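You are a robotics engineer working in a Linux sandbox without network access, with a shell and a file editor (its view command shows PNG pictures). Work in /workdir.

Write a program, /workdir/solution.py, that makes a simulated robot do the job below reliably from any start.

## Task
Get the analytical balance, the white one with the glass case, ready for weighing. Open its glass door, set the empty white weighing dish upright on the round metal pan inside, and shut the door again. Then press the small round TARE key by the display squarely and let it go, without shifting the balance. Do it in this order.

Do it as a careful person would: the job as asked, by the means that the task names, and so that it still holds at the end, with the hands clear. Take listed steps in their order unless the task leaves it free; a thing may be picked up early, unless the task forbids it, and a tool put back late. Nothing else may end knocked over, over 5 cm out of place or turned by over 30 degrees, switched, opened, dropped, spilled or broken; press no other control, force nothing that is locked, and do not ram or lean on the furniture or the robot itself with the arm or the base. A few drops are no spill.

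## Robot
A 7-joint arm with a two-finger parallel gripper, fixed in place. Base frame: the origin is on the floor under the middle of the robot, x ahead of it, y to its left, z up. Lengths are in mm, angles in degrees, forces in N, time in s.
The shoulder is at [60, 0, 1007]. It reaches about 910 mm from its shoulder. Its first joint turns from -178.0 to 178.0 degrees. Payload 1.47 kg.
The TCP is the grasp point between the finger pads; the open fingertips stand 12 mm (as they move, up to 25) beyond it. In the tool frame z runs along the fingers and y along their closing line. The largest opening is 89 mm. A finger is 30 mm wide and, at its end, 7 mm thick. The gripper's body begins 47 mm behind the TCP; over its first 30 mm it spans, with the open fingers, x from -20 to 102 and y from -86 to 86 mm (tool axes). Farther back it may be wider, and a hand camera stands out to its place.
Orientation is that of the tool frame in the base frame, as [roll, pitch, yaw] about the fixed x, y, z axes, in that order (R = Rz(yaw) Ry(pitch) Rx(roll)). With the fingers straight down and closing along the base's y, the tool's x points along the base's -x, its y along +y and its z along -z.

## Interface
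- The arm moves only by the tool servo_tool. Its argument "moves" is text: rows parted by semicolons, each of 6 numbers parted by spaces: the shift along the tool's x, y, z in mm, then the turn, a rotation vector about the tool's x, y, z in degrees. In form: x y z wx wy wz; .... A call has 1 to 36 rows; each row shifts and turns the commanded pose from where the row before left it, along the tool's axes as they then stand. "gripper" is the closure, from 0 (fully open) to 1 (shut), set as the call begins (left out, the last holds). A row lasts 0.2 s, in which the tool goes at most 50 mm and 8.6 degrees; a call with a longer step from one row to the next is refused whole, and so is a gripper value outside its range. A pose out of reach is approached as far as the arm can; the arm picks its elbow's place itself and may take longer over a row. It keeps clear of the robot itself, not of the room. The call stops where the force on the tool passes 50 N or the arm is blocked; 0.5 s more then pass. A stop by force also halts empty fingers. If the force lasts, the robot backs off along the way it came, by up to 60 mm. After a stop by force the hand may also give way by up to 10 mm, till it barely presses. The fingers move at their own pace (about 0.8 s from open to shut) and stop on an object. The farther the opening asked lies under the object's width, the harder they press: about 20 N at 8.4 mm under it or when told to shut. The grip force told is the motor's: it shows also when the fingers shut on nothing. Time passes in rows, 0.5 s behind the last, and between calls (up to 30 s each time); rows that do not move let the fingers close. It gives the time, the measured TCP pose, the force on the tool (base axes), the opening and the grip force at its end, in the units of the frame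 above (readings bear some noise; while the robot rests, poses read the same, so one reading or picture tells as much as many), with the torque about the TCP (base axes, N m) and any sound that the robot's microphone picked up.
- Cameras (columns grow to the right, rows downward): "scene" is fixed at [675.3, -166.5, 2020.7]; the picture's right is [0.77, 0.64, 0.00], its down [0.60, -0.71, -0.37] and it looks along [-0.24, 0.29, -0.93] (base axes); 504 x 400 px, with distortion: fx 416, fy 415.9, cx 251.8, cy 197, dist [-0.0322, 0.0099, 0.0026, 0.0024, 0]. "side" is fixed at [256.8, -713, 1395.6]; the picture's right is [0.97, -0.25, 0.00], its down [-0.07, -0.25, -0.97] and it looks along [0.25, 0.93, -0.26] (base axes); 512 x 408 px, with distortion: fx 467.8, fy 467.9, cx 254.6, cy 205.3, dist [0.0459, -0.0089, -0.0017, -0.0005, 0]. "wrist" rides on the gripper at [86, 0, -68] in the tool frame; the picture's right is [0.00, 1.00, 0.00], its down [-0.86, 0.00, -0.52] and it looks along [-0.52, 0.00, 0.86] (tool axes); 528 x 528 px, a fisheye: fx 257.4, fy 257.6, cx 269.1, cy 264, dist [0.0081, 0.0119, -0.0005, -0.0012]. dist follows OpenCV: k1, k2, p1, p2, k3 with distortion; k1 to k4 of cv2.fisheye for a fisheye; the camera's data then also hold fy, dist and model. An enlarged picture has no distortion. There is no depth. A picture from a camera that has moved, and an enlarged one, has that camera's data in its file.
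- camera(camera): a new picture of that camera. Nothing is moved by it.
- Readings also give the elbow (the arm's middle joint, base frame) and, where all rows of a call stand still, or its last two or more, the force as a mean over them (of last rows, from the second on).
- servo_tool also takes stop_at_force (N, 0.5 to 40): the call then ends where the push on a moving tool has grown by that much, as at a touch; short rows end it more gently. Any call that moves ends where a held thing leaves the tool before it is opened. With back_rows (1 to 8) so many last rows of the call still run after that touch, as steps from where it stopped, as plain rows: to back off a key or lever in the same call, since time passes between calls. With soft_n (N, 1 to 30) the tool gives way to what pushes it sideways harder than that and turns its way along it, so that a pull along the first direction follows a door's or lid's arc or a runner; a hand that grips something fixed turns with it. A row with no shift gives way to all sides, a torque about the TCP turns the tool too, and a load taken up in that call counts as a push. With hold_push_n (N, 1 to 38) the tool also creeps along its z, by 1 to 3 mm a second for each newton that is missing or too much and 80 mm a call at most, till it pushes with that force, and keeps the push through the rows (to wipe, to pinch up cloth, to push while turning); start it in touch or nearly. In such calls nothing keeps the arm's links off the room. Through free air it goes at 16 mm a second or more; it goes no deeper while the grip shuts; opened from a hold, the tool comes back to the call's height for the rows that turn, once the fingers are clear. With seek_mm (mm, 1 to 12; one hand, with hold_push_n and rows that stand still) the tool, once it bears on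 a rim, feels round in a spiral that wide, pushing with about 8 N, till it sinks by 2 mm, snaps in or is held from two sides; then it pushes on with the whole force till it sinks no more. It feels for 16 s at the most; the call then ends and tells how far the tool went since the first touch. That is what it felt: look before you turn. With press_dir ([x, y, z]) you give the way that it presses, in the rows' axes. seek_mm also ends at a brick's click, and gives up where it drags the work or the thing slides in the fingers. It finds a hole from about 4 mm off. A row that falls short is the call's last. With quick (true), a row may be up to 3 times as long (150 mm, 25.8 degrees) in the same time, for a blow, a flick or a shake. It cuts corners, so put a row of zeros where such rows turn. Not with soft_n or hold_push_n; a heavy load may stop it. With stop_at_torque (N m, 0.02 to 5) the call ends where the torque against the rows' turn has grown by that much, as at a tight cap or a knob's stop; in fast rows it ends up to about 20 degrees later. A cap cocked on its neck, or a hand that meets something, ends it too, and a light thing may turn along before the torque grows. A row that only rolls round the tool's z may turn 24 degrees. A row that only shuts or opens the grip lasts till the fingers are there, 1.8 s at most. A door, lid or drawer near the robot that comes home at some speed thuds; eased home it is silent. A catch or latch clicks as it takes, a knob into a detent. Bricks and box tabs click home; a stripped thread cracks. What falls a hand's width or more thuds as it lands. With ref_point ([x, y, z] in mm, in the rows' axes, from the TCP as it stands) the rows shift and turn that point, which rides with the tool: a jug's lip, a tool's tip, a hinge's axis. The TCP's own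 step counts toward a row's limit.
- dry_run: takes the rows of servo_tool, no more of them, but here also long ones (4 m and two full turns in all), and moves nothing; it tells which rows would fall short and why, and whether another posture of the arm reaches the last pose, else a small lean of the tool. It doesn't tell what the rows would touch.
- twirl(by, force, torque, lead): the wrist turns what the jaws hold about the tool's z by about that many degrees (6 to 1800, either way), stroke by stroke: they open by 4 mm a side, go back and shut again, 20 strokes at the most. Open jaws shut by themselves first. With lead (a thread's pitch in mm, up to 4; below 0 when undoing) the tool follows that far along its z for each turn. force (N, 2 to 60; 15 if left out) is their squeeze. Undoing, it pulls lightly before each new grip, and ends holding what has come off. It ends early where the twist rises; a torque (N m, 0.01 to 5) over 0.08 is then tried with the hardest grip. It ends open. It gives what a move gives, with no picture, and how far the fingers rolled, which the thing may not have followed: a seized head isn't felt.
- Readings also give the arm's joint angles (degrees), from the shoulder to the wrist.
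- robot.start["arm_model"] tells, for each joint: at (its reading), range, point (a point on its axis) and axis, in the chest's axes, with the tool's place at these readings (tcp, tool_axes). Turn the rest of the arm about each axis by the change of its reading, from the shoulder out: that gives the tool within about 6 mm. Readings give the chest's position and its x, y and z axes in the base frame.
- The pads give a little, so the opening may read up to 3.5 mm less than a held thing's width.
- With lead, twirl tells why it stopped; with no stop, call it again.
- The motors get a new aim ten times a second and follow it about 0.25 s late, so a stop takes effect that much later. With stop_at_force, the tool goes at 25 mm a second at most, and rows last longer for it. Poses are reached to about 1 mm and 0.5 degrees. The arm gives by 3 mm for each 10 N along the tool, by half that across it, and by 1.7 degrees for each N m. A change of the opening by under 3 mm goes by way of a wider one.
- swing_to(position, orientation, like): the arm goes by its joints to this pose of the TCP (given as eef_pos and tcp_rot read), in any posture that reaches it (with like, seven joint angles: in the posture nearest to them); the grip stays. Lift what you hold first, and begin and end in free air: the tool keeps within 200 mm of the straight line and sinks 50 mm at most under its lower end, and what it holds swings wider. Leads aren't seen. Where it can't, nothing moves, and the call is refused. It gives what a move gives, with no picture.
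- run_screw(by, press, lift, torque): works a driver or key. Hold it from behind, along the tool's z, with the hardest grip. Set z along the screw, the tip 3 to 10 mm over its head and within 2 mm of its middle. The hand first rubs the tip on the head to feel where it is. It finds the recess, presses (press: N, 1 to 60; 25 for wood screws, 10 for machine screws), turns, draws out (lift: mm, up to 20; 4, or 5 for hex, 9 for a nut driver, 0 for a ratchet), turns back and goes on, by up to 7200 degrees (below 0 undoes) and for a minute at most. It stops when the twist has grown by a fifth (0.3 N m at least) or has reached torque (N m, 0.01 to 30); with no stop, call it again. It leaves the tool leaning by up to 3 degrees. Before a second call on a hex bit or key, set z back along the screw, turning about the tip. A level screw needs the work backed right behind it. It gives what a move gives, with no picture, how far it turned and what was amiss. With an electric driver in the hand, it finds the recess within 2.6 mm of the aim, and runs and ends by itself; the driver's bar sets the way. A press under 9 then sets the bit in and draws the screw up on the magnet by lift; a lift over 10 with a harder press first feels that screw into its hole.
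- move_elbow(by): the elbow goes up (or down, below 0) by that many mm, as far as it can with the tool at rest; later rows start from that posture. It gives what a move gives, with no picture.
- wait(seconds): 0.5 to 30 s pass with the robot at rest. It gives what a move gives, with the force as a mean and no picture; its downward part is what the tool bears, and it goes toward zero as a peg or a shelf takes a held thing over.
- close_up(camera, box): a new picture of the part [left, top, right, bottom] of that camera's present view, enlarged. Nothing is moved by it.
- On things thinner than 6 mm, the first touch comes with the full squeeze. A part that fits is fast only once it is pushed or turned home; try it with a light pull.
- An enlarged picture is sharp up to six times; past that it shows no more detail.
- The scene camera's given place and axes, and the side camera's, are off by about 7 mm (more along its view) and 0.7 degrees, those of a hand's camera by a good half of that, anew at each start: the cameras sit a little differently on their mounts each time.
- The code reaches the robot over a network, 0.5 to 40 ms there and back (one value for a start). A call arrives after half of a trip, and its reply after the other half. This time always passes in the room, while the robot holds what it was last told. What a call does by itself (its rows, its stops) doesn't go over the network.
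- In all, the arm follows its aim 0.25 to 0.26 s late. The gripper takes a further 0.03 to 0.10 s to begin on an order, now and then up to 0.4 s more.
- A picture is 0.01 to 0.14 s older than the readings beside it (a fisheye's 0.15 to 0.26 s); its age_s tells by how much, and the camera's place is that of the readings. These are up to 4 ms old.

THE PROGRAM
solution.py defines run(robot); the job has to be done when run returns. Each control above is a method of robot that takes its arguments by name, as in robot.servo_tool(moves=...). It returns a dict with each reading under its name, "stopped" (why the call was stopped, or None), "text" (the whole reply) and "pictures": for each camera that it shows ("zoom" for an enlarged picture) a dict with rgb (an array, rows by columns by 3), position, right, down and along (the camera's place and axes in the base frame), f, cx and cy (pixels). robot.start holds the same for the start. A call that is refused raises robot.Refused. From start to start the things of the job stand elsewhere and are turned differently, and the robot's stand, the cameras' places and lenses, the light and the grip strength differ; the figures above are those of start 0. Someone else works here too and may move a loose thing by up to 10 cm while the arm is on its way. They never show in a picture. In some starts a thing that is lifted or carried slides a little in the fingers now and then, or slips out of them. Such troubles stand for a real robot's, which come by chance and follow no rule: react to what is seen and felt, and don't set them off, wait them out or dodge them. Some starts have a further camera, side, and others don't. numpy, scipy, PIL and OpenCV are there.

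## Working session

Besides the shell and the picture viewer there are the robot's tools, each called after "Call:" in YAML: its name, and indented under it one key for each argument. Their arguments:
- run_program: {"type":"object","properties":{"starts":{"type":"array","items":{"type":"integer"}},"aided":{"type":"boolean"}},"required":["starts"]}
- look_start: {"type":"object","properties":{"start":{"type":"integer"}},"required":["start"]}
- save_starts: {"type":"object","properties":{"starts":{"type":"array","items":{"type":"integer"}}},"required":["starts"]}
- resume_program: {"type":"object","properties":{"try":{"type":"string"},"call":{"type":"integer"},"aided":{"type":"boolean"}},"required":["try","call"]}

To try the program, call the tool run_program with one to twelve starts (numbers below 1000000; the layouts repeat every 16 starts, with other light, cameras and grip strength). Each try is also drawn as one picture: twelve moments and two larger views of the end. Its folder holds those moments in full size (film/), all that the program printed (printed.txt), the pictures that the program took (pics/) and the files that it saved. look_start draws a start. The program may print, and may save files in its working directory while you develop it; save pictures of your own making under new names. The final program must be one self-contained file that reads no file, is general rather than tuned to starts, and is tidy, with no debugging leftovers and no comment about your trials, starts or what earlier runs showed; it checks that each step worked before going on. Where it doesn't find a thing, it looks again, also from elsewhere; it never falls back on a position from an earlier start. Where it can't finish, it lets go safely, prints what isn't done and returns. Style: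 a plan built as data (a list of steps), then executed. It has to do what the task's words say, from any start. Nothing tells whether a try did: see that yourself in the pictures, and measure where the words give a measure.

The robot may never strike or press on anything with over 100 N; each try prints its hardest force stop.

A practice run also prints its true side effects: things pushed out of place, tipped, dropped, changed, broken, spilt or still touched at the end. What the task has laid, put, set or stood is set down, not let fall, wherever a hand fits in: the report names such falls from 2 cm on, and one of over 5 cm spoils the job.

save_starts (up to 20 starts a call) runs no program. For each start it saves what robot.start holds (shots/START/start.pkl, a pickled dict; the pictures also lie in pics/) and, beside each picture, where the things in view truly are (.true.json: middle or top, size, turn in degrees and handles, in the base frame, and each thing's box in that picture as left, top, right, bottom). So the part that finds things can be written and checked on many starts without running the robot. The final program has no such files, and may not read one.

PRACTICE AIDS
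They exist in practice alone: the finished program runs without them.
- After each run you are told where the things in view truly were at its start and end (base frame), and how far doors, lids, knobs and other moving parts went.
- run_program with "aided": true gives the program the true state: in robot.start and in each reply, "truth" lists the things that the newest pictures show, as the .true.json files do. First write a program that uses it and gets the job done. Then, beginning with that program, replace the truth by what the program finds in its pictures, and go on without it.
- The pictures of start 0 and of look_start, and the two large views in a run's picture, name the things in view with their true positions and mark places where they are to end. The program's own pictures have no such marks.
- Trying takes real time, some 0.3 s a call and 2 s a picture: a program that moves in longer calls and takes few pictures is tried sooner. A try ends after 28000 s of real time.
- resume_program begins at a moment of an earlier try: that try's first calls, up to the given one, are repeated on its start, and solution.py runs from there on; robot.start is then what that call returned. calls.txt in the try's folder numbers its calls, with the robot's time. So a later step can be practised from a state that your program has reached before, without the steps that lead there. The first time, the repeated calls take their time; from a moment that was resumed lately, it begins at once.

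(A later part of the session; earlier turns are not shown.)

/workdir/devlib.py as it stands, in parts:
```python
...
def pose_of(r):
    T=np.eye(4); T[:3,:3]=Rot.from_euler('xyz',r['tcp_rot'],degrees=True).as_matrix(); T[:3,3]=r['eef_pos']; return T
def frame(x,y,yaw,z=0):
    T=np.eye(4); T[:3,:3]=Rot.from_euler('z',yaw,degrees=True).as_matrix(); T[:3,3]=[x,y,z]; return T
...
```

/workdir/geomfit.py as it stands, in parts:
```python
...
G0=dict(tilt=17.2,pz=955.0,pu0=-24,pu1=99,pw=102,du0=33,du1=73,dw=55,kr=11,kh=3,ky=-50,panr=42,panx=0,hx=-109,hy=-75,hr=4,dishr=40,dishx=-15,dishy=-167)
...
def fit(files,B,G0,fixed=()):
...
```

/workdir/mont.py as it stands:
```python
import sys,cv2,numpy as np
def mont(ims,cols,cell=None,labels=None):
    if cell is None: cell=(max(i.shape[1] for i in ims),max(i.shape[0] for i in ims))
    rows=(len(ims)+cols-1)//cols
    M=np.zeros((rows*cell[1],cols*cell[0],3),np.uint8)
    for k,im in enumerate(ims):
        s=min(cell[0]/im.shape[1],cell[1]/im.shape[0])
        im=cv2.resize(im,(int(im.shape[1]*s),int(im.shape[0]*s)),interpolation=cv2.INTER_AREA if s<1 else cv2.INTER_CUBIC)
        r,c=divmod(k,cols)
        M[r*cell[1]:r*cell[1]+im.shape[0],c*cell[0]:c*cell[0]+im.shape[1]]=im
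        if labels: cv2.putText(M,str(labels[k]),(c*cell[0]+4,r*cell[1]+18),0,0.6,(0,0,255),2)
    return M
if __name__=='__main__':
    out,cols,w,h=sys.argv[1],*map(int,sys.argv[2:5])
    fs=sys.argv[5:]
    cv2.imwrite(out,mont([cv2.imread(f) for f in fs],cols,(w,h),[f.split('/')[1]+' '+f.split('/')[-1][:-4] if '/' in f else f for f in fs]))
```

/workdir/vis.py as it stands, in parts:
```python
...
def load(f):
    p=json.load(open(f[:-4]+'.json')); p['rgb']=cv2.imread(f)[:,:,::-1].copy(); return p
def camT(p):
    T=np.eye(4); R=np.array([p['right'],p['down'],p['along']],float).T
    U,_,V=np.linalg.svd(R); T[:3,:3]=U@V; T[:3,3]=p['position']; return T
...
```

```bash
cd /workdir; awk '!/hardest press/ || !seen[$0]++' runs/003_start5/printed.txt | cut -c1-230 | head -90
```

```text
view t 4.0 pos [-229.8  -60.3 1290.1] F [-0.1  0.2  0. ] M [-0.01, 0.0, 0.02] open 88.8 0.1 q [-11.9, -21.8, -26.5, 91.6, 8.8, 84.4, -38.1] stop None
v2 t 6.5 pos [-219.6  -19.1 1130.8] F [0.7 0.4 0.4] M [0.03, -0.01, 0.0] open 88.8 0.0 q [-13.7, -44.5, -23.9, 142.1, 12.9, 42.4, -43.1] stop None
v3 t 9.3 pos [-200.3 -121.  1131. ] F [ 0.2 -0.6 -1.1] M [0.03, 0.03, 0.0] open 88.8 0.0 q [40.3, -17.3, -88.9, 97.1, 22.9, 83.2, -91.8] stop None
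v4 t 13.4 pos [-198.9   40.7 1127.2] F [0.6 0.5 0. ] M [-0.01, -0.01, -0.02] open 88.8 0.1 q [-37.1, -46.0, 14.6, 144.2, -0.8, 42.0, 17.5] stop None
v5 t 16.4 pos [-190.3  -75.5 1149.5] F [0.8 0.  0.1] M [0.01, 0.02, 0.04] open 88.8 0.0 q [6.6, -46.5, -44.4, 140.7, 11.0, 26.3, -49.8] stop None
pre t 18.8 pos [-160.7  -77.  1193.6] F [ 0.1 -0.9 -0.1] M [-0.01, 0.01, 0.01] open 32.3 0.0 q [5.4, -23.9, -38.9, 110.0, 5.5, 59.8, -36.7] stop None
at t 22.0 pos [-122.2  -74.2 1192.9] F [-0.5  0.6  0.2] M [0.03, 0.02, 0.01] open 32.3 0.0 q [8.0, -17.3, -40.3, 105.9, 9.2, 58.1, -36.6] stop None
shut t 24.6 pos [-122.3  -74.9 1192.8] F [-0.1 -1.6  0. ] M [-0.02, 0.06, -0.02] open 8.0 26.1 q [8.0, -17.3, -40.4, 105.9, 9.2, 58.0, -36.7] stop None
door2 t 26.6 pos [-127.2  -73.7 1192.8] F [ 0.7 -3.4  0.9] M [-0.08, 0.03, -0.12] open 8.0 26.0 q [6.5, -18.9, -38.3, 107.6, 6.9, 56.8, -33.3] stop None
door5 t 27.5 pos [-135.9  -71.5 1192.8] F [ 0.5 -2.8  0.7] M [0.01, -0.01, -0.18] open 8.0 26.1 q [4.4, -21.2, -35.6, 110.1, 3.9, 55.5, -28.8] stop None
door10 t 28.4 pos [-151.4  -66.4 1192.8] F [-0.7 -2.3  1.7] M [-0.11, -0.12, -0.1] open 8.0 26.0 q [0.7, -24.7, -31.3, 113.9, -0.3, 54.3, -21.5] stop None
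door20 t 29.7 pos [-178.6  -53.2 1192.9] F [-0.6 -1.1  2.6] M [-0.12, -0.07, -0.03] open 8.0 25.5 q [-6.5, -30.7, -22.8, 120.3, -7.3, 53.2, -7.2] stop None
door35 t 31.5 pos [-214.6  -24.6 1192.9] F [-2.1 -3.3  2.4] M [0.02, -0.14, -0.07] open 8.0 25.9 q [-15.9, -37.8, -10.7, 126.6, -14.2, 56.3, 13.2] stop None
door50 t 33.2 pos [-242.    12.2 1192.6] F [-1.3 -2.3  4.5] M [0.01, 0.0, -0.13] open 8.0 25.8 q [-22.9, -43.2, 0.8, 129.4, -17.1, 62.9, 31.8] stop None
door65 t 34.9 pos [-258.4   55.4 1192.7] F [-0.4 -0.8  3.7] M [-0.06, -0.02, -0.13] open 8.0 25.8 q [-28.4, -45.1, 12.5, 127.8, -17.3, 72.6, 49.5] stop None
door80 t 36.7 pos [-263.2  100.7 1192.9] F [1.7 0.  1.9] M [-0.02, -0.01, 0.0] open 8.0 26.2 q [-33.9, -43.1, 23.9, 122.0, -15.8, 83.6, 66.0] stop None
door90 t 38.1 pos [-259.6  130.7 1192.7] F [ 0.6 -0.8  1.4] M [0.02, 0.03, -0.1] open 8.0 25.9 q [-38.6, -39.4, 31.8, 115.7, -14.5, 91.6, 77.1] stop None
door96 t 39.0 pos [-255.3  147.3 1192.9] F [-0.9 -0.5  0.5] M [0.01, 0.04, -0.06] open 8.0 25.6 q [-41.9, -36.5, 36.9, 111.4, -14.0, 96.3, 84.0] stop None
{'name': 'analytical balance door', 'centre': [433.0, -95.0, 1118.0], 'handles': [[363.0, -65.0, 1185.0]], 'moves': 'turns', 'axis': [0.0, 0.0, -1.0], 'pivot': [531.0, -104.0, 0.0], 'now': 96.3, 'shut_open': [0.0, 100.0]}
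open t 41.7 pos [-255.7  148.6 1192.8] F [0.2 0.  0.2] M [-0.01, -0.01, 0.02] open 31.6 0.0 q [-41.9, -36.6, 37.0, 111.3, -13.9, 96.4, 84.1] stop None
back t 42.6 pos [-251.1  183.8 1192.2] F [0.3 0.9 0.2] M [0.04, -0.01, -0.02] open 31.6 0.0 q [-42.1, -35.6, 41.6, 108.3, -12.4, 99.4, 87.8] stop None
{'name': 'analytical balance door', 'centre': [433.0, -94.0, 1118.0], 'handles': [[363.0, -65.0, 1185.0]], 'moves': 'turns', 'axis': [0.0, 0.0, -1.0], 'pivot': [531.0, -104.0, 0.0], 'now': 96.4, 'shut_open': [0.0, 100.0]}
up t 47.8 pos [-259.7  -99.1 1330.8] F [0.2 0.2 0.6] M [0.04, 0.0, 0.01] open 88.2 0.1 q [1.5, -25.6, -40.8, 86.1, 7.6, 84.1, -39.7] stop None
{'name': 'analytical balance door', 'centre': [433.0, -94.0, 1118.0], 'handles': [[363.0, -65.0, 1185.0]], 'moves': 'turns', 'axis': [0.0, 0.0, -1.0], 'pivot': [531.0, -104.0, 0.0], 'now': 96.4, 'shut_open': [0.0, 100.0]}
side t 51.4 pos [-197.5 -369.6 1200.3] F [1.  0.5 0.3] M [-0.04, 0.03, -0.02] open 88.2 0.0 q [-63.0, 50.4, -48.9, 17.8, 78.8, 103.9, -64.5] stop None
above t 53.3 pos [-170.9 -371.8 1020.6] F [-1.1  0.   0.9] M [-0.01, 0.03, 0.01] open 88.2 0.0 q [-31.7, 42.6, -56.0, 73.1, 73.3, 80.3, -91.3] stop None
above t 55.3 pos [-170.4 -368.5  959.2] F [-0.7  0.2 -0.3] M [-0.01, 0.0, 0.0] open 88.2 0.1 q [-29.7, 45.1, -55.1, 79.6, 76.6, 75.8, -97.2] stop None
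down t 58.3 pos [-169.8 -370.   927.3] F [ 0.  -0.8  0.9] M [0.02, 0.0, -0.02] open 88.2 0.1 q [-30.2, 46.9, -53.2, 81.1, 78.2, 73.4, -99.6] stop None
grip t 60.9 pos [-169.8 -370.   927.9] F [0.  0.1 0.1] M [-0.03, -0.02, -0.02] open 77.9 22.8 q [-30.2, 46.9, -53.2, 81.1, 78.2, 73.4, -99.6] stop None
lift t 63.7 pos [-168.6 -369.6 1029. ] F [0.3 0.5 0.5] M [-0.01, -0.02, 0.02] open 77.9 22.8 q [-31.5, 42.7, -56.8, 71.7, 72.8, 81.4, -90.4] stop None
{'name': 'weighing dish', 'centre': [452.0, -569.0, 1013.0], 'size': [80.0, 76.0, 24.0], 'yaw': -29.0, 'tilt': 0, 'foot_top_z': [1001.0, 1025.0]}
front t 68.6 pos [-170.8    1.7 1028.8] F [ 0.2  0.1 -0.1] M [-0.02, -0.01, 0.03] open 77.9 23.4 q [-1.8, -33.5, -29.4, 148.4, 6.4, 28.2, -36.3] stop None
in t 77.0 pos [-5.0000e-01 -5.6000e+00  1.0321e+03] F [-0.4  0.6  0.1] M [0.02, 0.01, -0.01] open 77.9 22.8 q [15.1, 2.0, -37.7, 118.5, 32.6, 27.5, -46.6] stop None
    >> the wrist leant on something, up to 12 N
lower t 79.9 pos [-1.0000e+00 -4.3000e+00  1.0074e+03] F [-0.6  0.4 -0.4] M [-0.02, -0.01, -0.02] open 77.9 22.1 q [14.6, 3.8, -36.7, 120.6, 38.7, 24.6, -52.0] stop None
    >> the wrist leant on something, up to 26 N
touch t 84.2 pos [ 3.0000e-01 -1.0000e-01  1.0016e+03] F [ 0.2  0.6 -0.3] M [-0.02, 0.03, 0.02] open 77.9 23.2 q [14.6, 4.5, -36.3, 120.6, 39.6, 24.5, -53.0] stop None
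    >> the forearm leant on something, up to 23 N
    >> hardest press of base, trunk or arm so far: 34 N
{'name': 'weighing dish', 'centre': [620.0, -200.0, 986.0], 'size': [80.0, 76.0, 24.0], 'yaw': -29.0, 'tilt': 0, 'foot_top_z': [974.0, 998.0]}
open t 86.6 pos [2.000e-01 2.300e+00 9.986e+02] F [-0.1  0.8  0.1] M [-0.02, -0.02, 0.01] open 88.6 0.0 q [14.7, 4.6, -36.1, 120.9, 39.4, 24.2, -52.7] stop None
    >> the wrist leant on something, up to 28 N
up t 88.3 pos [   2.5    4.9 1032.7] F [ 0.4 -0.2 -0.4] M [0.02, 0.02, -0.01] open 88.6 0.0 q [15.1, 1.6, -36.6, 118.8, 31.6, 27.3, -45.7] stop None
    >> the forearm leant on something, up to 12 N
out t 91.7 pos [-1.7120e+02 -9.0000e-01  1.0604e+03] F [-0.3  0.3 -0.7] M [0.01, -0.03, -0.06] open 88.6 0.1 q [-0.2, -35.3, -30.3, 143.8, 2.8, 34.3, -32.9] stop None
{'name': 'weighing dish', 'centre': [620.0, -199.0, 986.0], 'size': [80.0, 76.0, 24.0], 'yaw': -30.0, 'tilt': 0, 'foot_top_z': [974.0, 998.0]}
up t 98.1 pos [-251.3  184.1 1330.4] F [0.8 0.6 0.7] M [0.0, 0.01, -0.02] open 31.7 0.0 q [-44.1, -15.9, 50.6, 70.7, -26.9, 123.3, 86.4] stop None
pre t 99.4 pos [-253.   185.2 1191. ] F [-0.4  0.2 -0.1] M [-0.03, 0.0, 0.04] open 31.7 0.0 q [-34.6, -32.1, 38.2, 108.1, -15.8, 101.2, 92.1] stop None
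at t 102.6 pos [-254.5  147.3 1192.2] F [ 0.2 -0.2 -0.6] M [0.0, -0.02, 0.02] open 31.7 0.1 q [-34.4, -33.3, 33.3, 111.2, -17.7, 97.4, 87.8] stop None
shut t 104.1 pos [-255.4  147.6 1192.3] F [-2.1  0.3  0. ] M [0.02, 0.07, 0.0] open 8.1 25.9 q [-34.4, -33.4, 33.3, 111.2, -17.7, 97.6, 87.8] stop None
door50 t 108.2 pos [-235.7   14.  1192.1] F [3.9 4.1 0. ] M [-0.01, 0.02, 0.15] open 8.1 25.8 q [-16.5, -42.5, -2.8, 128.9, -21.0, 63.5, 34.9] stop None
door10 t 112.1 pos [-145.9  -58.6 1192.2] F [ 3.3 11.  -0.5] M [0.26, 0.0, 0.18] open 8.1 25.3 q [7.9, -26.3, -35.7, 113.8, -4.0, 54.4, -18.9] stop None
door5 t 113.0 pos [-132.6  -63.1 1192. ] F [1.3 9.3 0.1] M [0.29, -0.01, 0.13] open 8.1 26.3 q [11.9, -23.4, -40.4, 110.4, 0.1, 55.5, -26.2] stop None
door3 t 113.9 pos [-126.7  -64.6 1192.4] F [ 2.3 11.2 -0.4] M [0.17, 0.02, 0.18] open 8.1 26.4 q [13.7, -21.7, -42.6, 108.4, 2.2, 56.7, -29.5] stop None
door2 t 114.8 pos [-123.   -65.3 1192. ] F [ 2.8 10.4  0.3] M [0.26, -0.03, 0.14] open 8.1 26.3 q [14.5, -21.0, -43.5, 107.7, 3.0, 56.7, -30.8] stop None
    >> heard: click
door1 t 115.8 pos [-121.6  -65.5 1192.2] F [-2.2 11.9 -0.1] M [0.25, 0.02, 0.05] open 8.1 26.1 q [15.1, -20.5, -44.2, 107.2, 3.8, 57.1, -31.9] stop None
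door0 t 116.7 pos [-121.4  -67.  1192.3] F [-8.4 13.2 -0.5] M [0.28, 0.08, -0.06] open 8.1 25.5 q [15.9, -19.9, -45.4, 106.3, 4.8, 57.9, -33.7] stop None
door0 t 117.7 pos [-121.4  -68.  1192.2] F [-12.8  13.3   0.3] M [0.17, 0.14, 0.07] open 8.1 26.0 q [16.0, -19.6, -45.7, 106.0, 4.9, 58.2, -34.0] stop None
open t 120.0 pos [-121.9  -67.9 1192.6] F [-1.8  0.9 -0.1] M [-0.02, -0.02, -0.02] open 31.2 0.0 q [15.8, -19.9, -45.5, 106.1, 4.7, 58.2, -33.8] stop None
back t 121.1 pos [-166.5  -82.7 1192.2] F [-0.2  0.6 -0.1] M [0.0, -0.02, -0.02] open 31.4 0.1 q [11.2, -27.1, -43.2, 110.8, 0.6, 59.1, -33.9] stop None
{'name': 'analytical balance door', 'centre': [529.0, -196.0, 1118.0], 'handles': [[505.0, -268.0, 1185.0]], 'moves': 'turns', 'axis': [0.0, 0.0, -1.0], 'pivot': [531.0, -98.0, 0.0], 'now': 0.0, 'shut_open': [0.0, 100.0]}
key t 123.7 pos [-208.7  -50.9 1044.2] F [ 0.4  0.  -0.6] M [0.03, -0.01, 0.0] open 0.1 20.7 q [4.4, -26.3, -38.3, 128.7, -8.1, 57.5, -29.4] stop None
key t 126.0 pos [-191.4  -50.   989. ] F [0.1 0.3 1.2] M [0.03, 0.02, 0.0] open 0.1 21.0 q [6.5, -20.7, -41.5, 133.8, -5.4, 47.5, -31.5] stop None
press27.0 t 127.9 pos [-188.9  -49.7  982.7] F [ 0.6  0.8 -0.1] M [-0.01, -0.01, 0.03] open 0.1 21.4 q [6.9, -19.8, -41.9, 134.3, -4.8, 46.2, -32.0] stop None
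    t 128.9 pos [-188.8  -49.6  982.7] F [-0.1  0.2  0.1] M [0.0, -0.01, 0.02] open 0.1 21.0 q [6.9, -19.9, -41.9, 134.3, -4.8, 46.2, -31.9] stop None
press26.5 t 129.6 pos [-188.2  -49.4  982. ] F [-1.6 -0.1  0.6] M [0.01, 0.0, 0.01] open 0.1 21.0 q [7.0, -19.6, -41.9, 134.2, -4.7, 46.1, -32.0] stop None
    t 130.7 pos [-188.3  -49.4  982.4] F [-0.4 -0.1  0.9] M [0.02, 0.02, 0.01] open 0.1 20.3 q [6.9, -19.7, -41.9, 134.2, -4.7, 46.1, -32.0] stop None
press26.0 t 131.4 pos [-188.6  -48.6  981.8] F [ 0.  -0.9  1.9] M [-0.02, 0.02, 0.02] open 0.1 19.7 q [6.9, -19.8, -41.8, 134.5, -4.9, 46.0, -31.8] stop None
    t 132.4 pos [-188.6  -48.6  981.9] F [-0.3 -0.5  1.3] M [-0.04, 0.02, -0.01] open 0.1 20.6 q [6.9, -19.8, -41.8, 134.5, -4.9, 46.0, -31.8] stop None
press25.5 t 133.1 pos [-188.6  -48.6  981.9] F [-0.2 -0.7  1.7] M [-0.02, 0.0, 0.0] open 0.1 19.1 q [6.9, -19.8, -41.8, 134.5, -4.9, 46.0, -31.8] stop None
    t 134.2 pos [-188.6  -48.6  981.9] F [-0.4 -0.6  1.4] M [-0.03, 0.01, 0.02] open 0.1 20.5 q [6.9, -19.8, -41.8, 134.5, -4.9, 46.0, -31.8] stop None
press25.0 t 134.9 pos [-188.6  -48.6  981.6] F [ 0.2 -0.4  1.4] M [-0.01, -0.03, -0.03] open 0.1 19.5 q [6.9, -19.8, -41.8, 134.5, -4.8, 45.9, -31.9] stop None
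    t 135.9 pos [-188.6  -48.6  981.4] F [ 0.4 -0.2  1.7] M [-0.01, -0.04, -0.01] open 0.1 20.2 q [6.9, -19.8, -41.8, 134.5, -4.8, 45.9, -31.9] stop None
    >> heard: click
press24.5 t 136.6 pos [-188.6  -48.6  981.4] F [-0.9 -0.4  1.9] M [0.01, 0.01, 0.0] open 0.1 19.6 q [6.9, -19.8, -41.8, 134.5, -4.8, 45.9, -31.9] stop None
    t 137.7 pos [-188.6  -48.6  981.4] F [ 0.4 -0.1  2.1] M [0.03, -0.03, 0.02] open 0.1 19.7 q [6.9, -19.8, -41.8, 134.5, -4.8, 45.9, -31.9] stop None
press24.0 t 138.4 pos [-188.7  -49.3  980.8] F [-1.5  1.3  2.1] M [0.01, 0.0, 0.01] open 0.1 20.0 q [7.0, -19.7, -42.0, 134.5, -4.6, 45.9, -32.1] stop None
    >> heard: click
    t 139.4 pos [-188.8  -49.5  981. ] F [-0.7  0.8  1.9] M [0.0, 0.03, 0.01] open 0.1 20.1 q [6.9, -19.6, -42.0, 134.4, -4.7, 45.9, -32.1] stop None
press23.5 t 140.1 pos [-188.8  -49.5  981. ] F [-1.1  0.3  1.1] M [0.02, 0.02, 0.01] open 0.1 20.0 q [6.9, -19.7, -42.0, 134.4, -4.7, 45.9, -32.1] stop None
    t 141.2 pos [-188.8  -49.5  981. ] F [-1.3  1.   1.6] M [0.01, 0.04, 0.01] open 0.1 20.0 q [6.9, -19.7, -42.0, 134.4, -4.7, 45.9, -32.1] stop None
press23.0 t 141.9 pos [-188.4  -49.6  980.8] F [-2.6  0.5  2. ] M [0.02, 0.01, -0.03] open 0.1 20.2 q [7.0, -19.6, -42.0, 134.4, -4.7, 45.9, -32.0] stop None
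    t 142.9 pos [-188.4  -49.5  980.9] F [-2.6 -0.2  2.2] M [-0.02, 0.02, -0.01] open 0.1 20.3 q [7.0, -19.6, -42.0, 134.4, -4.7, 45.9, -32.0] stop None
press22.5 t 143.6 pos [-188.3  -49.5  980.9] F [-3.4  0.2  5.1] M [0.0, 0.06, -0.03] open 0.1 20.5 q [7.0, -19.5, -42.0, 134.4, -4.6, 45.8, -32.0] stop None
    t 144.7 pos [-188.3  -49.5  980.9] F [-4.2  0.4  4.4] M [-0.03, 0.11, 0.02] open 0.1 20.3 q [7.0, -19.5, -42.0, 134.4, -4.6, 45.8, -32.0] stop None
press22.0 t 145.4 pos [-188.3  -49.5  980.9] F [-4.2 -0.8  4.4] M [-0.02, 0.12, 0.0] open 0.1 20.1 q [7.0, -19.5, -42.0, 134.4, -4.6, 45.8, -32.0] stop None
    t 146.4 pos [-188.3  -49.5  980.9] F [-4.2 -0.   4.3] M [-0.02, 0.08, -0.03] open 0.1 19.9 q [7.0, -19.5, -42.0, 134.4, -4.6, 45.8, -32.0] stop None
press21.5 t 147.2 pos [-188.3  -49.5  980.9] F [-3.8 -0.7  5.1] M [0.0, 0.07, -0.01] open 0.1 20.4 q [7.0, -19.5, -42.0, 134.4, -4.6, 45.8, -32.0] stop None
    t 148.2 pos [-188.3  -49.5  980.9] F [-4.2  0.5  4.6] M [0.01, 0.06, 0.06] open 0.1 20.1 q [7.0, -19.5, -42.0, 134.4, -4.6, 45.8, -32.0] stop None
```

View /workdir/runs/003_start5/film.png

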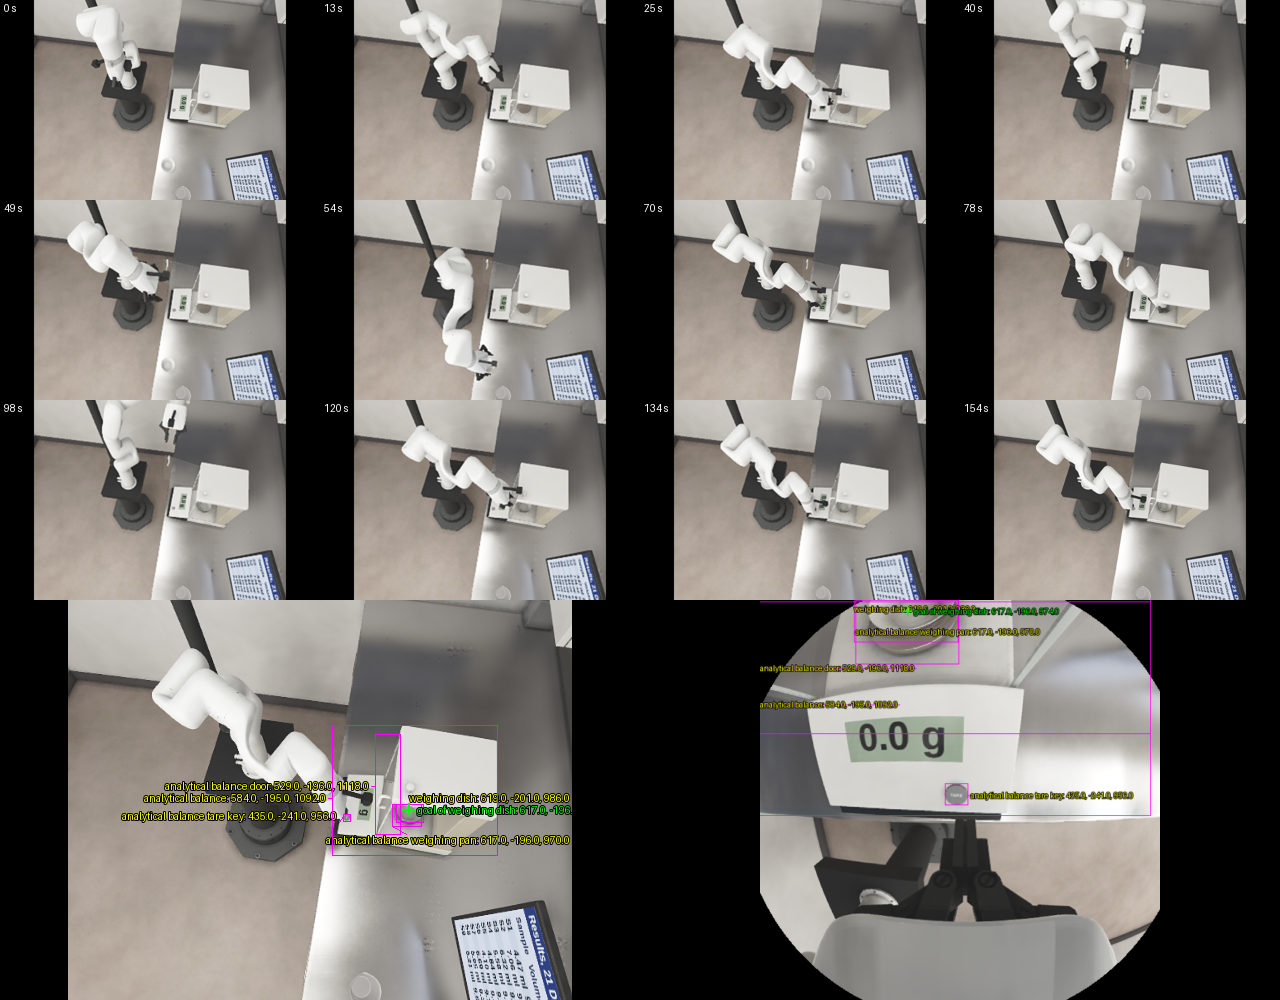

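```bash
cd /workdir; ls runs/003_start5/pics | grep png | tr '\n' ' '; cat runs/003_start5/calls.txt | awk '{printf "%s | ",$0}' | cut -c1-2600
```

```text
000_scene.png 000_side.png 000_wrist.png 001_scene.png 004_wrist.png 008_wrist.png 011_wrist.png 015_wrist.png 018_wrist.png 022_wrist.png 025_wrist.png 026_side.png 030_wrist.png 045_wrist.png 046_side.png 047_scene.png 051_wrist.png 052_scene.png 056_wrist.png 057_scene.png 062_wrist.png 065_wrist.png 068_wrist.png 069_side.png 073_wrist.png 077_wrist.png 078_side.png 081_wrist.png 082_scene.png 086_wrist.png 087_side.png 088_scene.png 093_wrist.png 098_wrist.png 101_wrist.png 106_wrist.png 123_wrist.png 126_wrist.png 130_wrist.png 131_side.png 165_wrist.png 1 0.1 s camera | 2 4.0 s swing_to | 3 5.0 s wait | 4 5.0 s camera | 5 6.5 s servo_tool | 6 7.6 s wait | 7 7.6 s camera | 8 9.3 s servo_tool | 9 10.4 s wait | 10 10.4 s camera | 11 13.4 s servo_tool | 12 14.5 s wait | 13 14.5 s camera | 14 16.4 s servo_tool | 15 17.5 s wait | 16 17.5 s camera | 17 18.8 s servo_tool | 18 19.9 s wait | 19 19.9 s camera | 20 22.0 s servo_tool | 21 23.0 s wait | 22 23.0 s camera | 23 23.1 s camera | 24 24.6 s servo_tool | 25 25.6 s wait | 26 25.6 s camera | 27 26.6 s servo_tool | 28 27.5 s servo_tool | 29 28.4 s servo_tool | 30 29.7 s servo_tool | 31 31.5 s servo_tool | 32 33.2 s servo_tool | 33 34.9 s servo_tool | 34 36.7 s servo_tool | 35 38.1 s servo_tool | 36 39.0 s servo_tool | 37 40.0 s wait | 38 40.0 s camera | 39 40.1 s camera | 40 40.1 s camera | 41 41.7 s servo_tool | 42 42.6 s servo_tool | 43 43.6 s wait | 44 43.6 s camera | 45 43.7 s camera | 46 47.8 s servo_tool | 47 48.9 s wait | 48 48.9 s camera | 49 48.9 s camera | 50 51.4 s servo_tool | 51 53.3 s servo_tool | 52 54.4 s wait | 53 54.4 s camera | 54 55.3 s servo_tool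 | 55 56.4 s wait | 56 56.4 s camera | 57 58.3 s servo_tool | 58 59.3 s wait | 59 59.4 s camera | 60 59.4 s camera | 61 60.9 s servo_tool | 62 62.0 s wait | 63 62.0 s camera | 64 63.7 s servo_tool | 65 64.8 s wait | 66 64.8 s camera | 67 64.8 s camera | 68 68.6 s servo_tool | 69 69.6 s wait | 70 69.6 s camera | 71 69.7 s camera | 72 77.0 s servo_tool | 73 78.1 s wait | 74 78.1 s camera | 75 78.1 s camera | 76 78.2 s camera | 77 79.9 s servo_tool | 78 84.2 s servo_tool | 79 85.3 s wait | 80 85.3 s camera | 81 86.6 s servo_tool | 82 88.3 s servo_tool | 83 89.3 s wait | 84 89.4 s camera | 85 91.7 s servo_tool | 86 92.7 s wait | 87 92.8 s camera | 88 98.1 s servo_tool | 89 99.4 s servo_tool | 90 100.5 s wait | 91 100.5 s camera | 92 102.6 s servo_tool | 93 104.1 s servo_tool | 94 108.2 s servo_tool | 95 112.1 s servo_tool | 96 113.0 s servo_tool | 97 113.9 s servo_tool | 98 114.8 s servo_tool | 99 115.8 s servo_tool | 100 116.7 s servo_tool | 101 117.7 s servo_tool | 102 120.0 s servo_tool | 103 121.1 s servo_tool | 104 122.1 s wait | 105 122.1 s camera | 106 123.7 s servo_tool | 107 124.7 s wait | 108 124.7 s camera | 109 126.0 s servo_tool | 110 127.1 s wait | 111 127.1 s camera | 112 127.1 s camera | 113 127.9 s servo_tool | 114 128.9 s wait | 115 129.6 s servo_tool | 116 130.7 s wait | 117 131.4 s servo_tool | 118 132.4 s wait | 119 133.1 s servo_tool | 120 134.2 s wait | 121 134.9 s servo_tool | 122 135.9 s wait | 123 136.6 s servo_tool | 124 137.7 s wait | 125 138.4 s servo_tool | 126 139.4 s wait
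```

```bash
cd /workdir; P=runs/003_start5/pics; python3 - <<'E'
import cv2; from mont import mont
P='runs/003_start5/pics/'
a=cv2.imread(P+'088_scene.png')[60:300,90:400]; b=cv2.imread(P+'087_side.png')[60:340,0:360]; c=cv2.imread(P+'082_scene.png')[60:300,90:400]; d=cv2.imread(P+'069_side.png')[60:408,0:512]
cv2.imwrite('my/m.png',mont([a,b,c,d],2,(760,580)))
E
python3 mont.py my/m2.png 4 420 420 $P/0{04,22,30,51,65,68,73,86,93,98}_wrist.png $P/101_wrist.png $P/126_wrist.png
```

```text
(no output)
```

View /workdir/my/m.png

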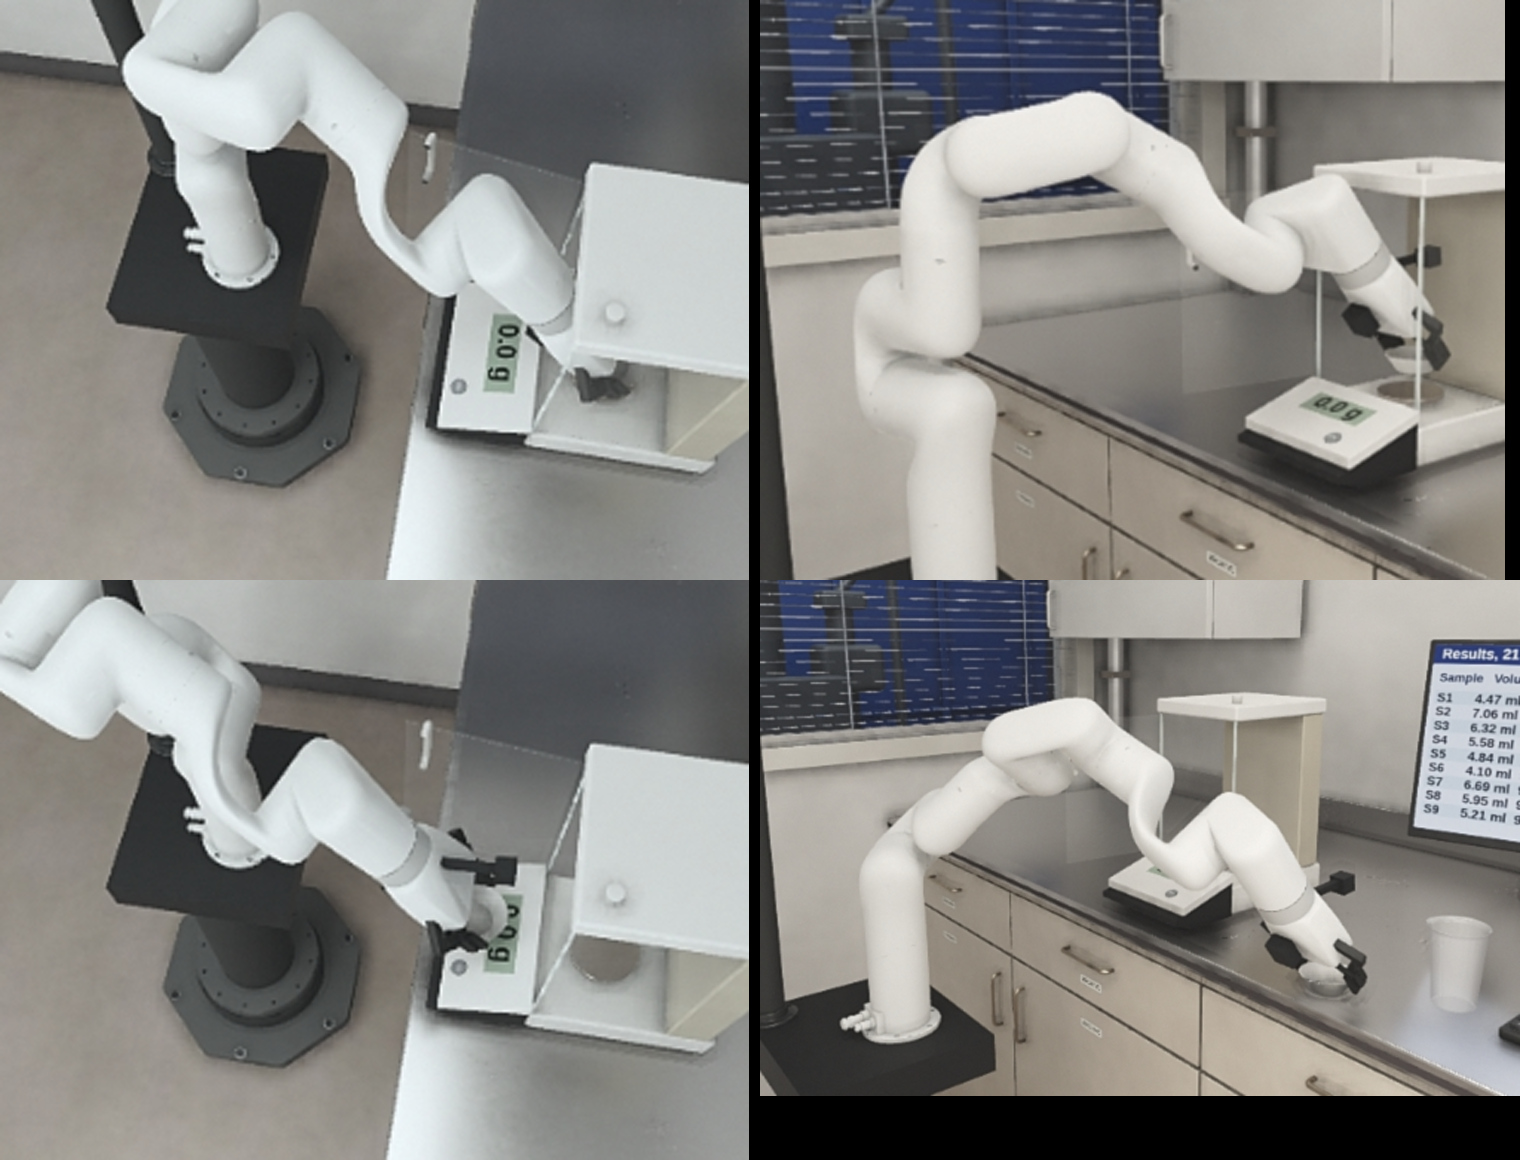

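View /workdir/my/m2.png

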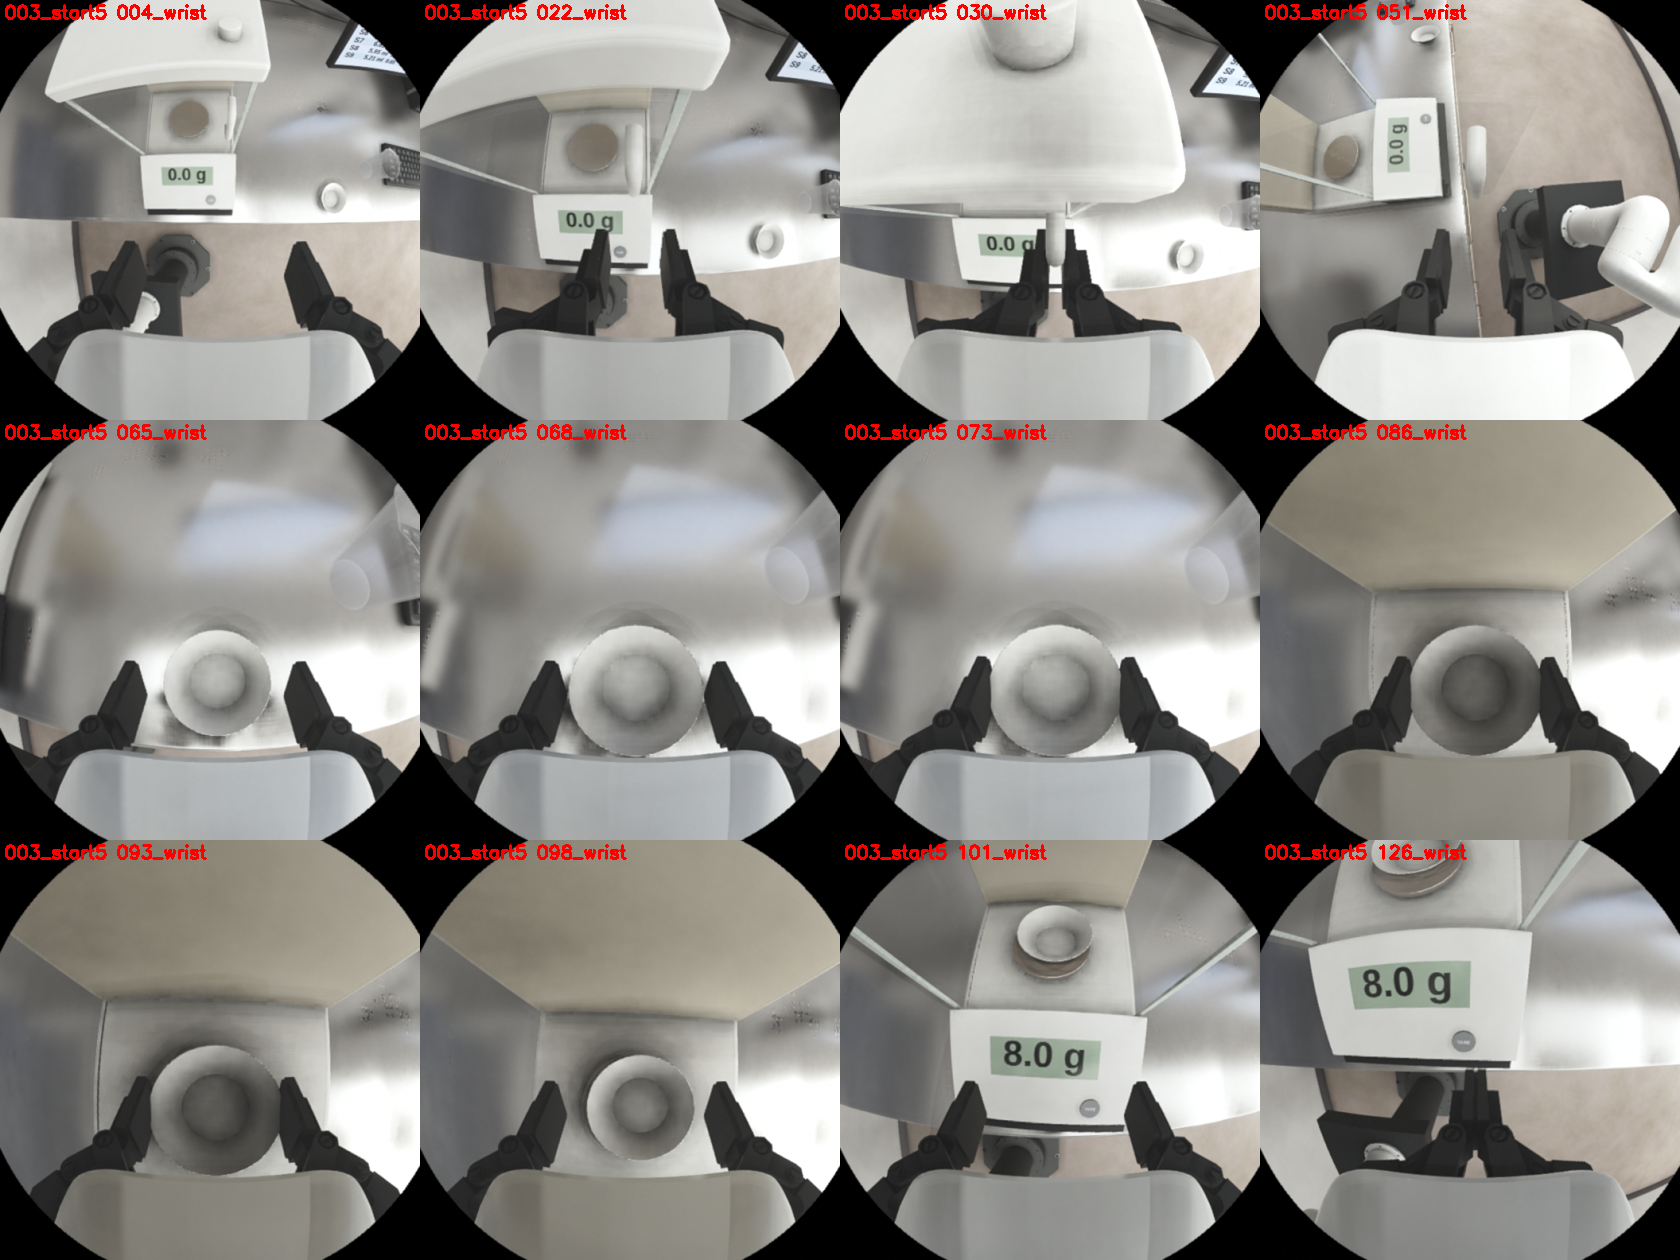

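```bash
cd /workdir; cat > gf2.py <<'E'
from geomfit import *
from devlib import frame; from mont import mont
P='runs/003_start5/pics/'
files=[P+f+'_wrist.png' for f in '000 004 008 011 015 018 022 051 056'.split()]
G=dict(G0,dishx=-170,dishy=-370)
g,m,ims=fit(files,frame(620,-200,0),G,fixed=('panx','hx','hy','hr'))
cv2.imwrite('my/m.png',mont([ims[i] for i in (1,2,3,4,5,7)],3,(600,600)))
E
python3 gf2.py; python3 - <<'E'
import sys; sys.path.insert(0,'/workdir')
from vis import *
import pickle
st=pickle.load(open('/workdir/shots/5/start.pkl','rb'))
from devlib import *
np.set_printoptions(precision=3,suppress=True)
for s in (0,3,5,7):
    st=pickle.load(open(f'/workdir/shots/{s}/start.pkl','rb'))
    print(np.linalg.inv(pose_of(st))@camT(st['pictures']['wrist']), st['pictures']['wrist']['cx'])
E
```

```text
{'tilt': 18.1, 'pz': 957.13, 'pu0': -22.17, 'pu1': 98.81, 'pw': 101.74, 'du0': 32.42, 'du1': 72.0, 'dw': 54.72, 'kr': 10.68, 'kh': 1.24, 'ky': -49.8, 'panr': 44.99, 'panx': 0.0, 'hx': -109.0, 'hy': -75.0, 'hr': 4.0, 'dishr': 39.65, 'dishx': -170.24, 'dishy': -370.14}
mount [-1.64  1.76 -5.95  0.14 -0.59 -0.13 -2.01 -1.95]
/000_wrist.png d0:14/0.11 d1:7/-0.08 p1:6/-0.06 pl:3/-0.03 pr:3/-0.26 key:11/0.30 pan:14/-0.02 dish:16/0.14 h1:8/-2.63
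/004_wrist.png d0:11/0.14 d1:13/0.12 dl:5/-0.17 dr:7/0.14 p0:2/0.18 p1:1/-0.17 pl:10/0.04 pr:8/-0.06 key:12/0.16 pan:8/0.08 dish:8/0.06 h0:8/-2.54 h1:3/0.74
/008_wrist.png d0:14/0.04 d1:6/-0.33 dl:2/-0.58 dr:8/0.11 p0:6/0.14 p1:10/-0.06 pl:8/-0.13 pr:9/-0.05 key:16/-0.25 pan:11/0.09 dish:16/-0.07 h0:5/0.01 h1:7/1.33
/011_wrist.png d0:14/-0.32 d1:14/0.10 p0:14/0.13 p1:14/0.23 key:12/-0.06 pan:12/-0.15 h0:8/-0.77 h1:1/1.31
/015_wrist.png d1:3/2.62 dl:8/-0.00 dr:8/0.04 pl:10/0.35 pr:8/-0.24 key:10/0.08 pan:8/-0.13 dish:13/0.03 h0:3/0.10 h1:4/-0.58
/018_wrist.png d0:7/0.04 d1:7/-0.22 dr:5/0.16 p0:6/0.07 p1:7/-0.10 pl:5/-0.00 pr:10/-0.02 key:13/-0.17 pan:10/0.07 dish:13/-0.21 h0:1/-2.03 h1:1/-0.89
/022_wrist.png d0:8/-0.05 d1:11/-0.08 dl:8/-0.20 dr:8/-0.04 p1:7/-0.23 pl:10/0.27 pr:4/-0.02 key:12/0.04 pan:7/-0.28 dish:11/0.20 h0:4/1.34 h1:2/-0.94
/051_wrist.png d0:2/0.28 d1:5/2.30 p0:14/-0.18 p1:8/-0.11 pr:3/0.08 key:9/0.05 pan:7/-0.20 dish:16/-0.02
/056_wrist.png d0:5/0.10 d1:12/-0.04 dl:5/-0.06 p0:14/-0.15 p1:5/-0.08 pl:10/0.04 pr:10/-0.16 key:14/0.23 pan:11/0.10 dish:18/-0.20 h0:2/-1.62 h1:4/-0.14
[[ -0.001  -0.855  -0.519  87.   ]
 [  1.     -0.001   0.      0.9  ]
 [ -0.001  -0.519   0.855 -69.3  ]
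 [  0.      0.      0.      1.   ]] 269.1
[[  0.     -0.856  -0.517  86.9  ]
 [  1.      0.      0.      1.   ]
 [  0.     -0.517   0.856 -69.   ]
 [  0.      0.      0.      1.   ]] 269.1
[[  0.001  -0.856  -0.518  87.   ]
 [  1.      0.001   0.001  -0.6  ]
 [ -0.     -0.518   0.856 -68.8  ]
 [  0.      0.      0.      1.   ]] 269.1
[[  0.001  -0.856  -0.517  86.179]
 [  1.      0.      0.001  -0.8  ]
 [ -0.     -0.517   0.856 -69.251]
 [  0.      0.      0.      1.   ]] 269.1
```

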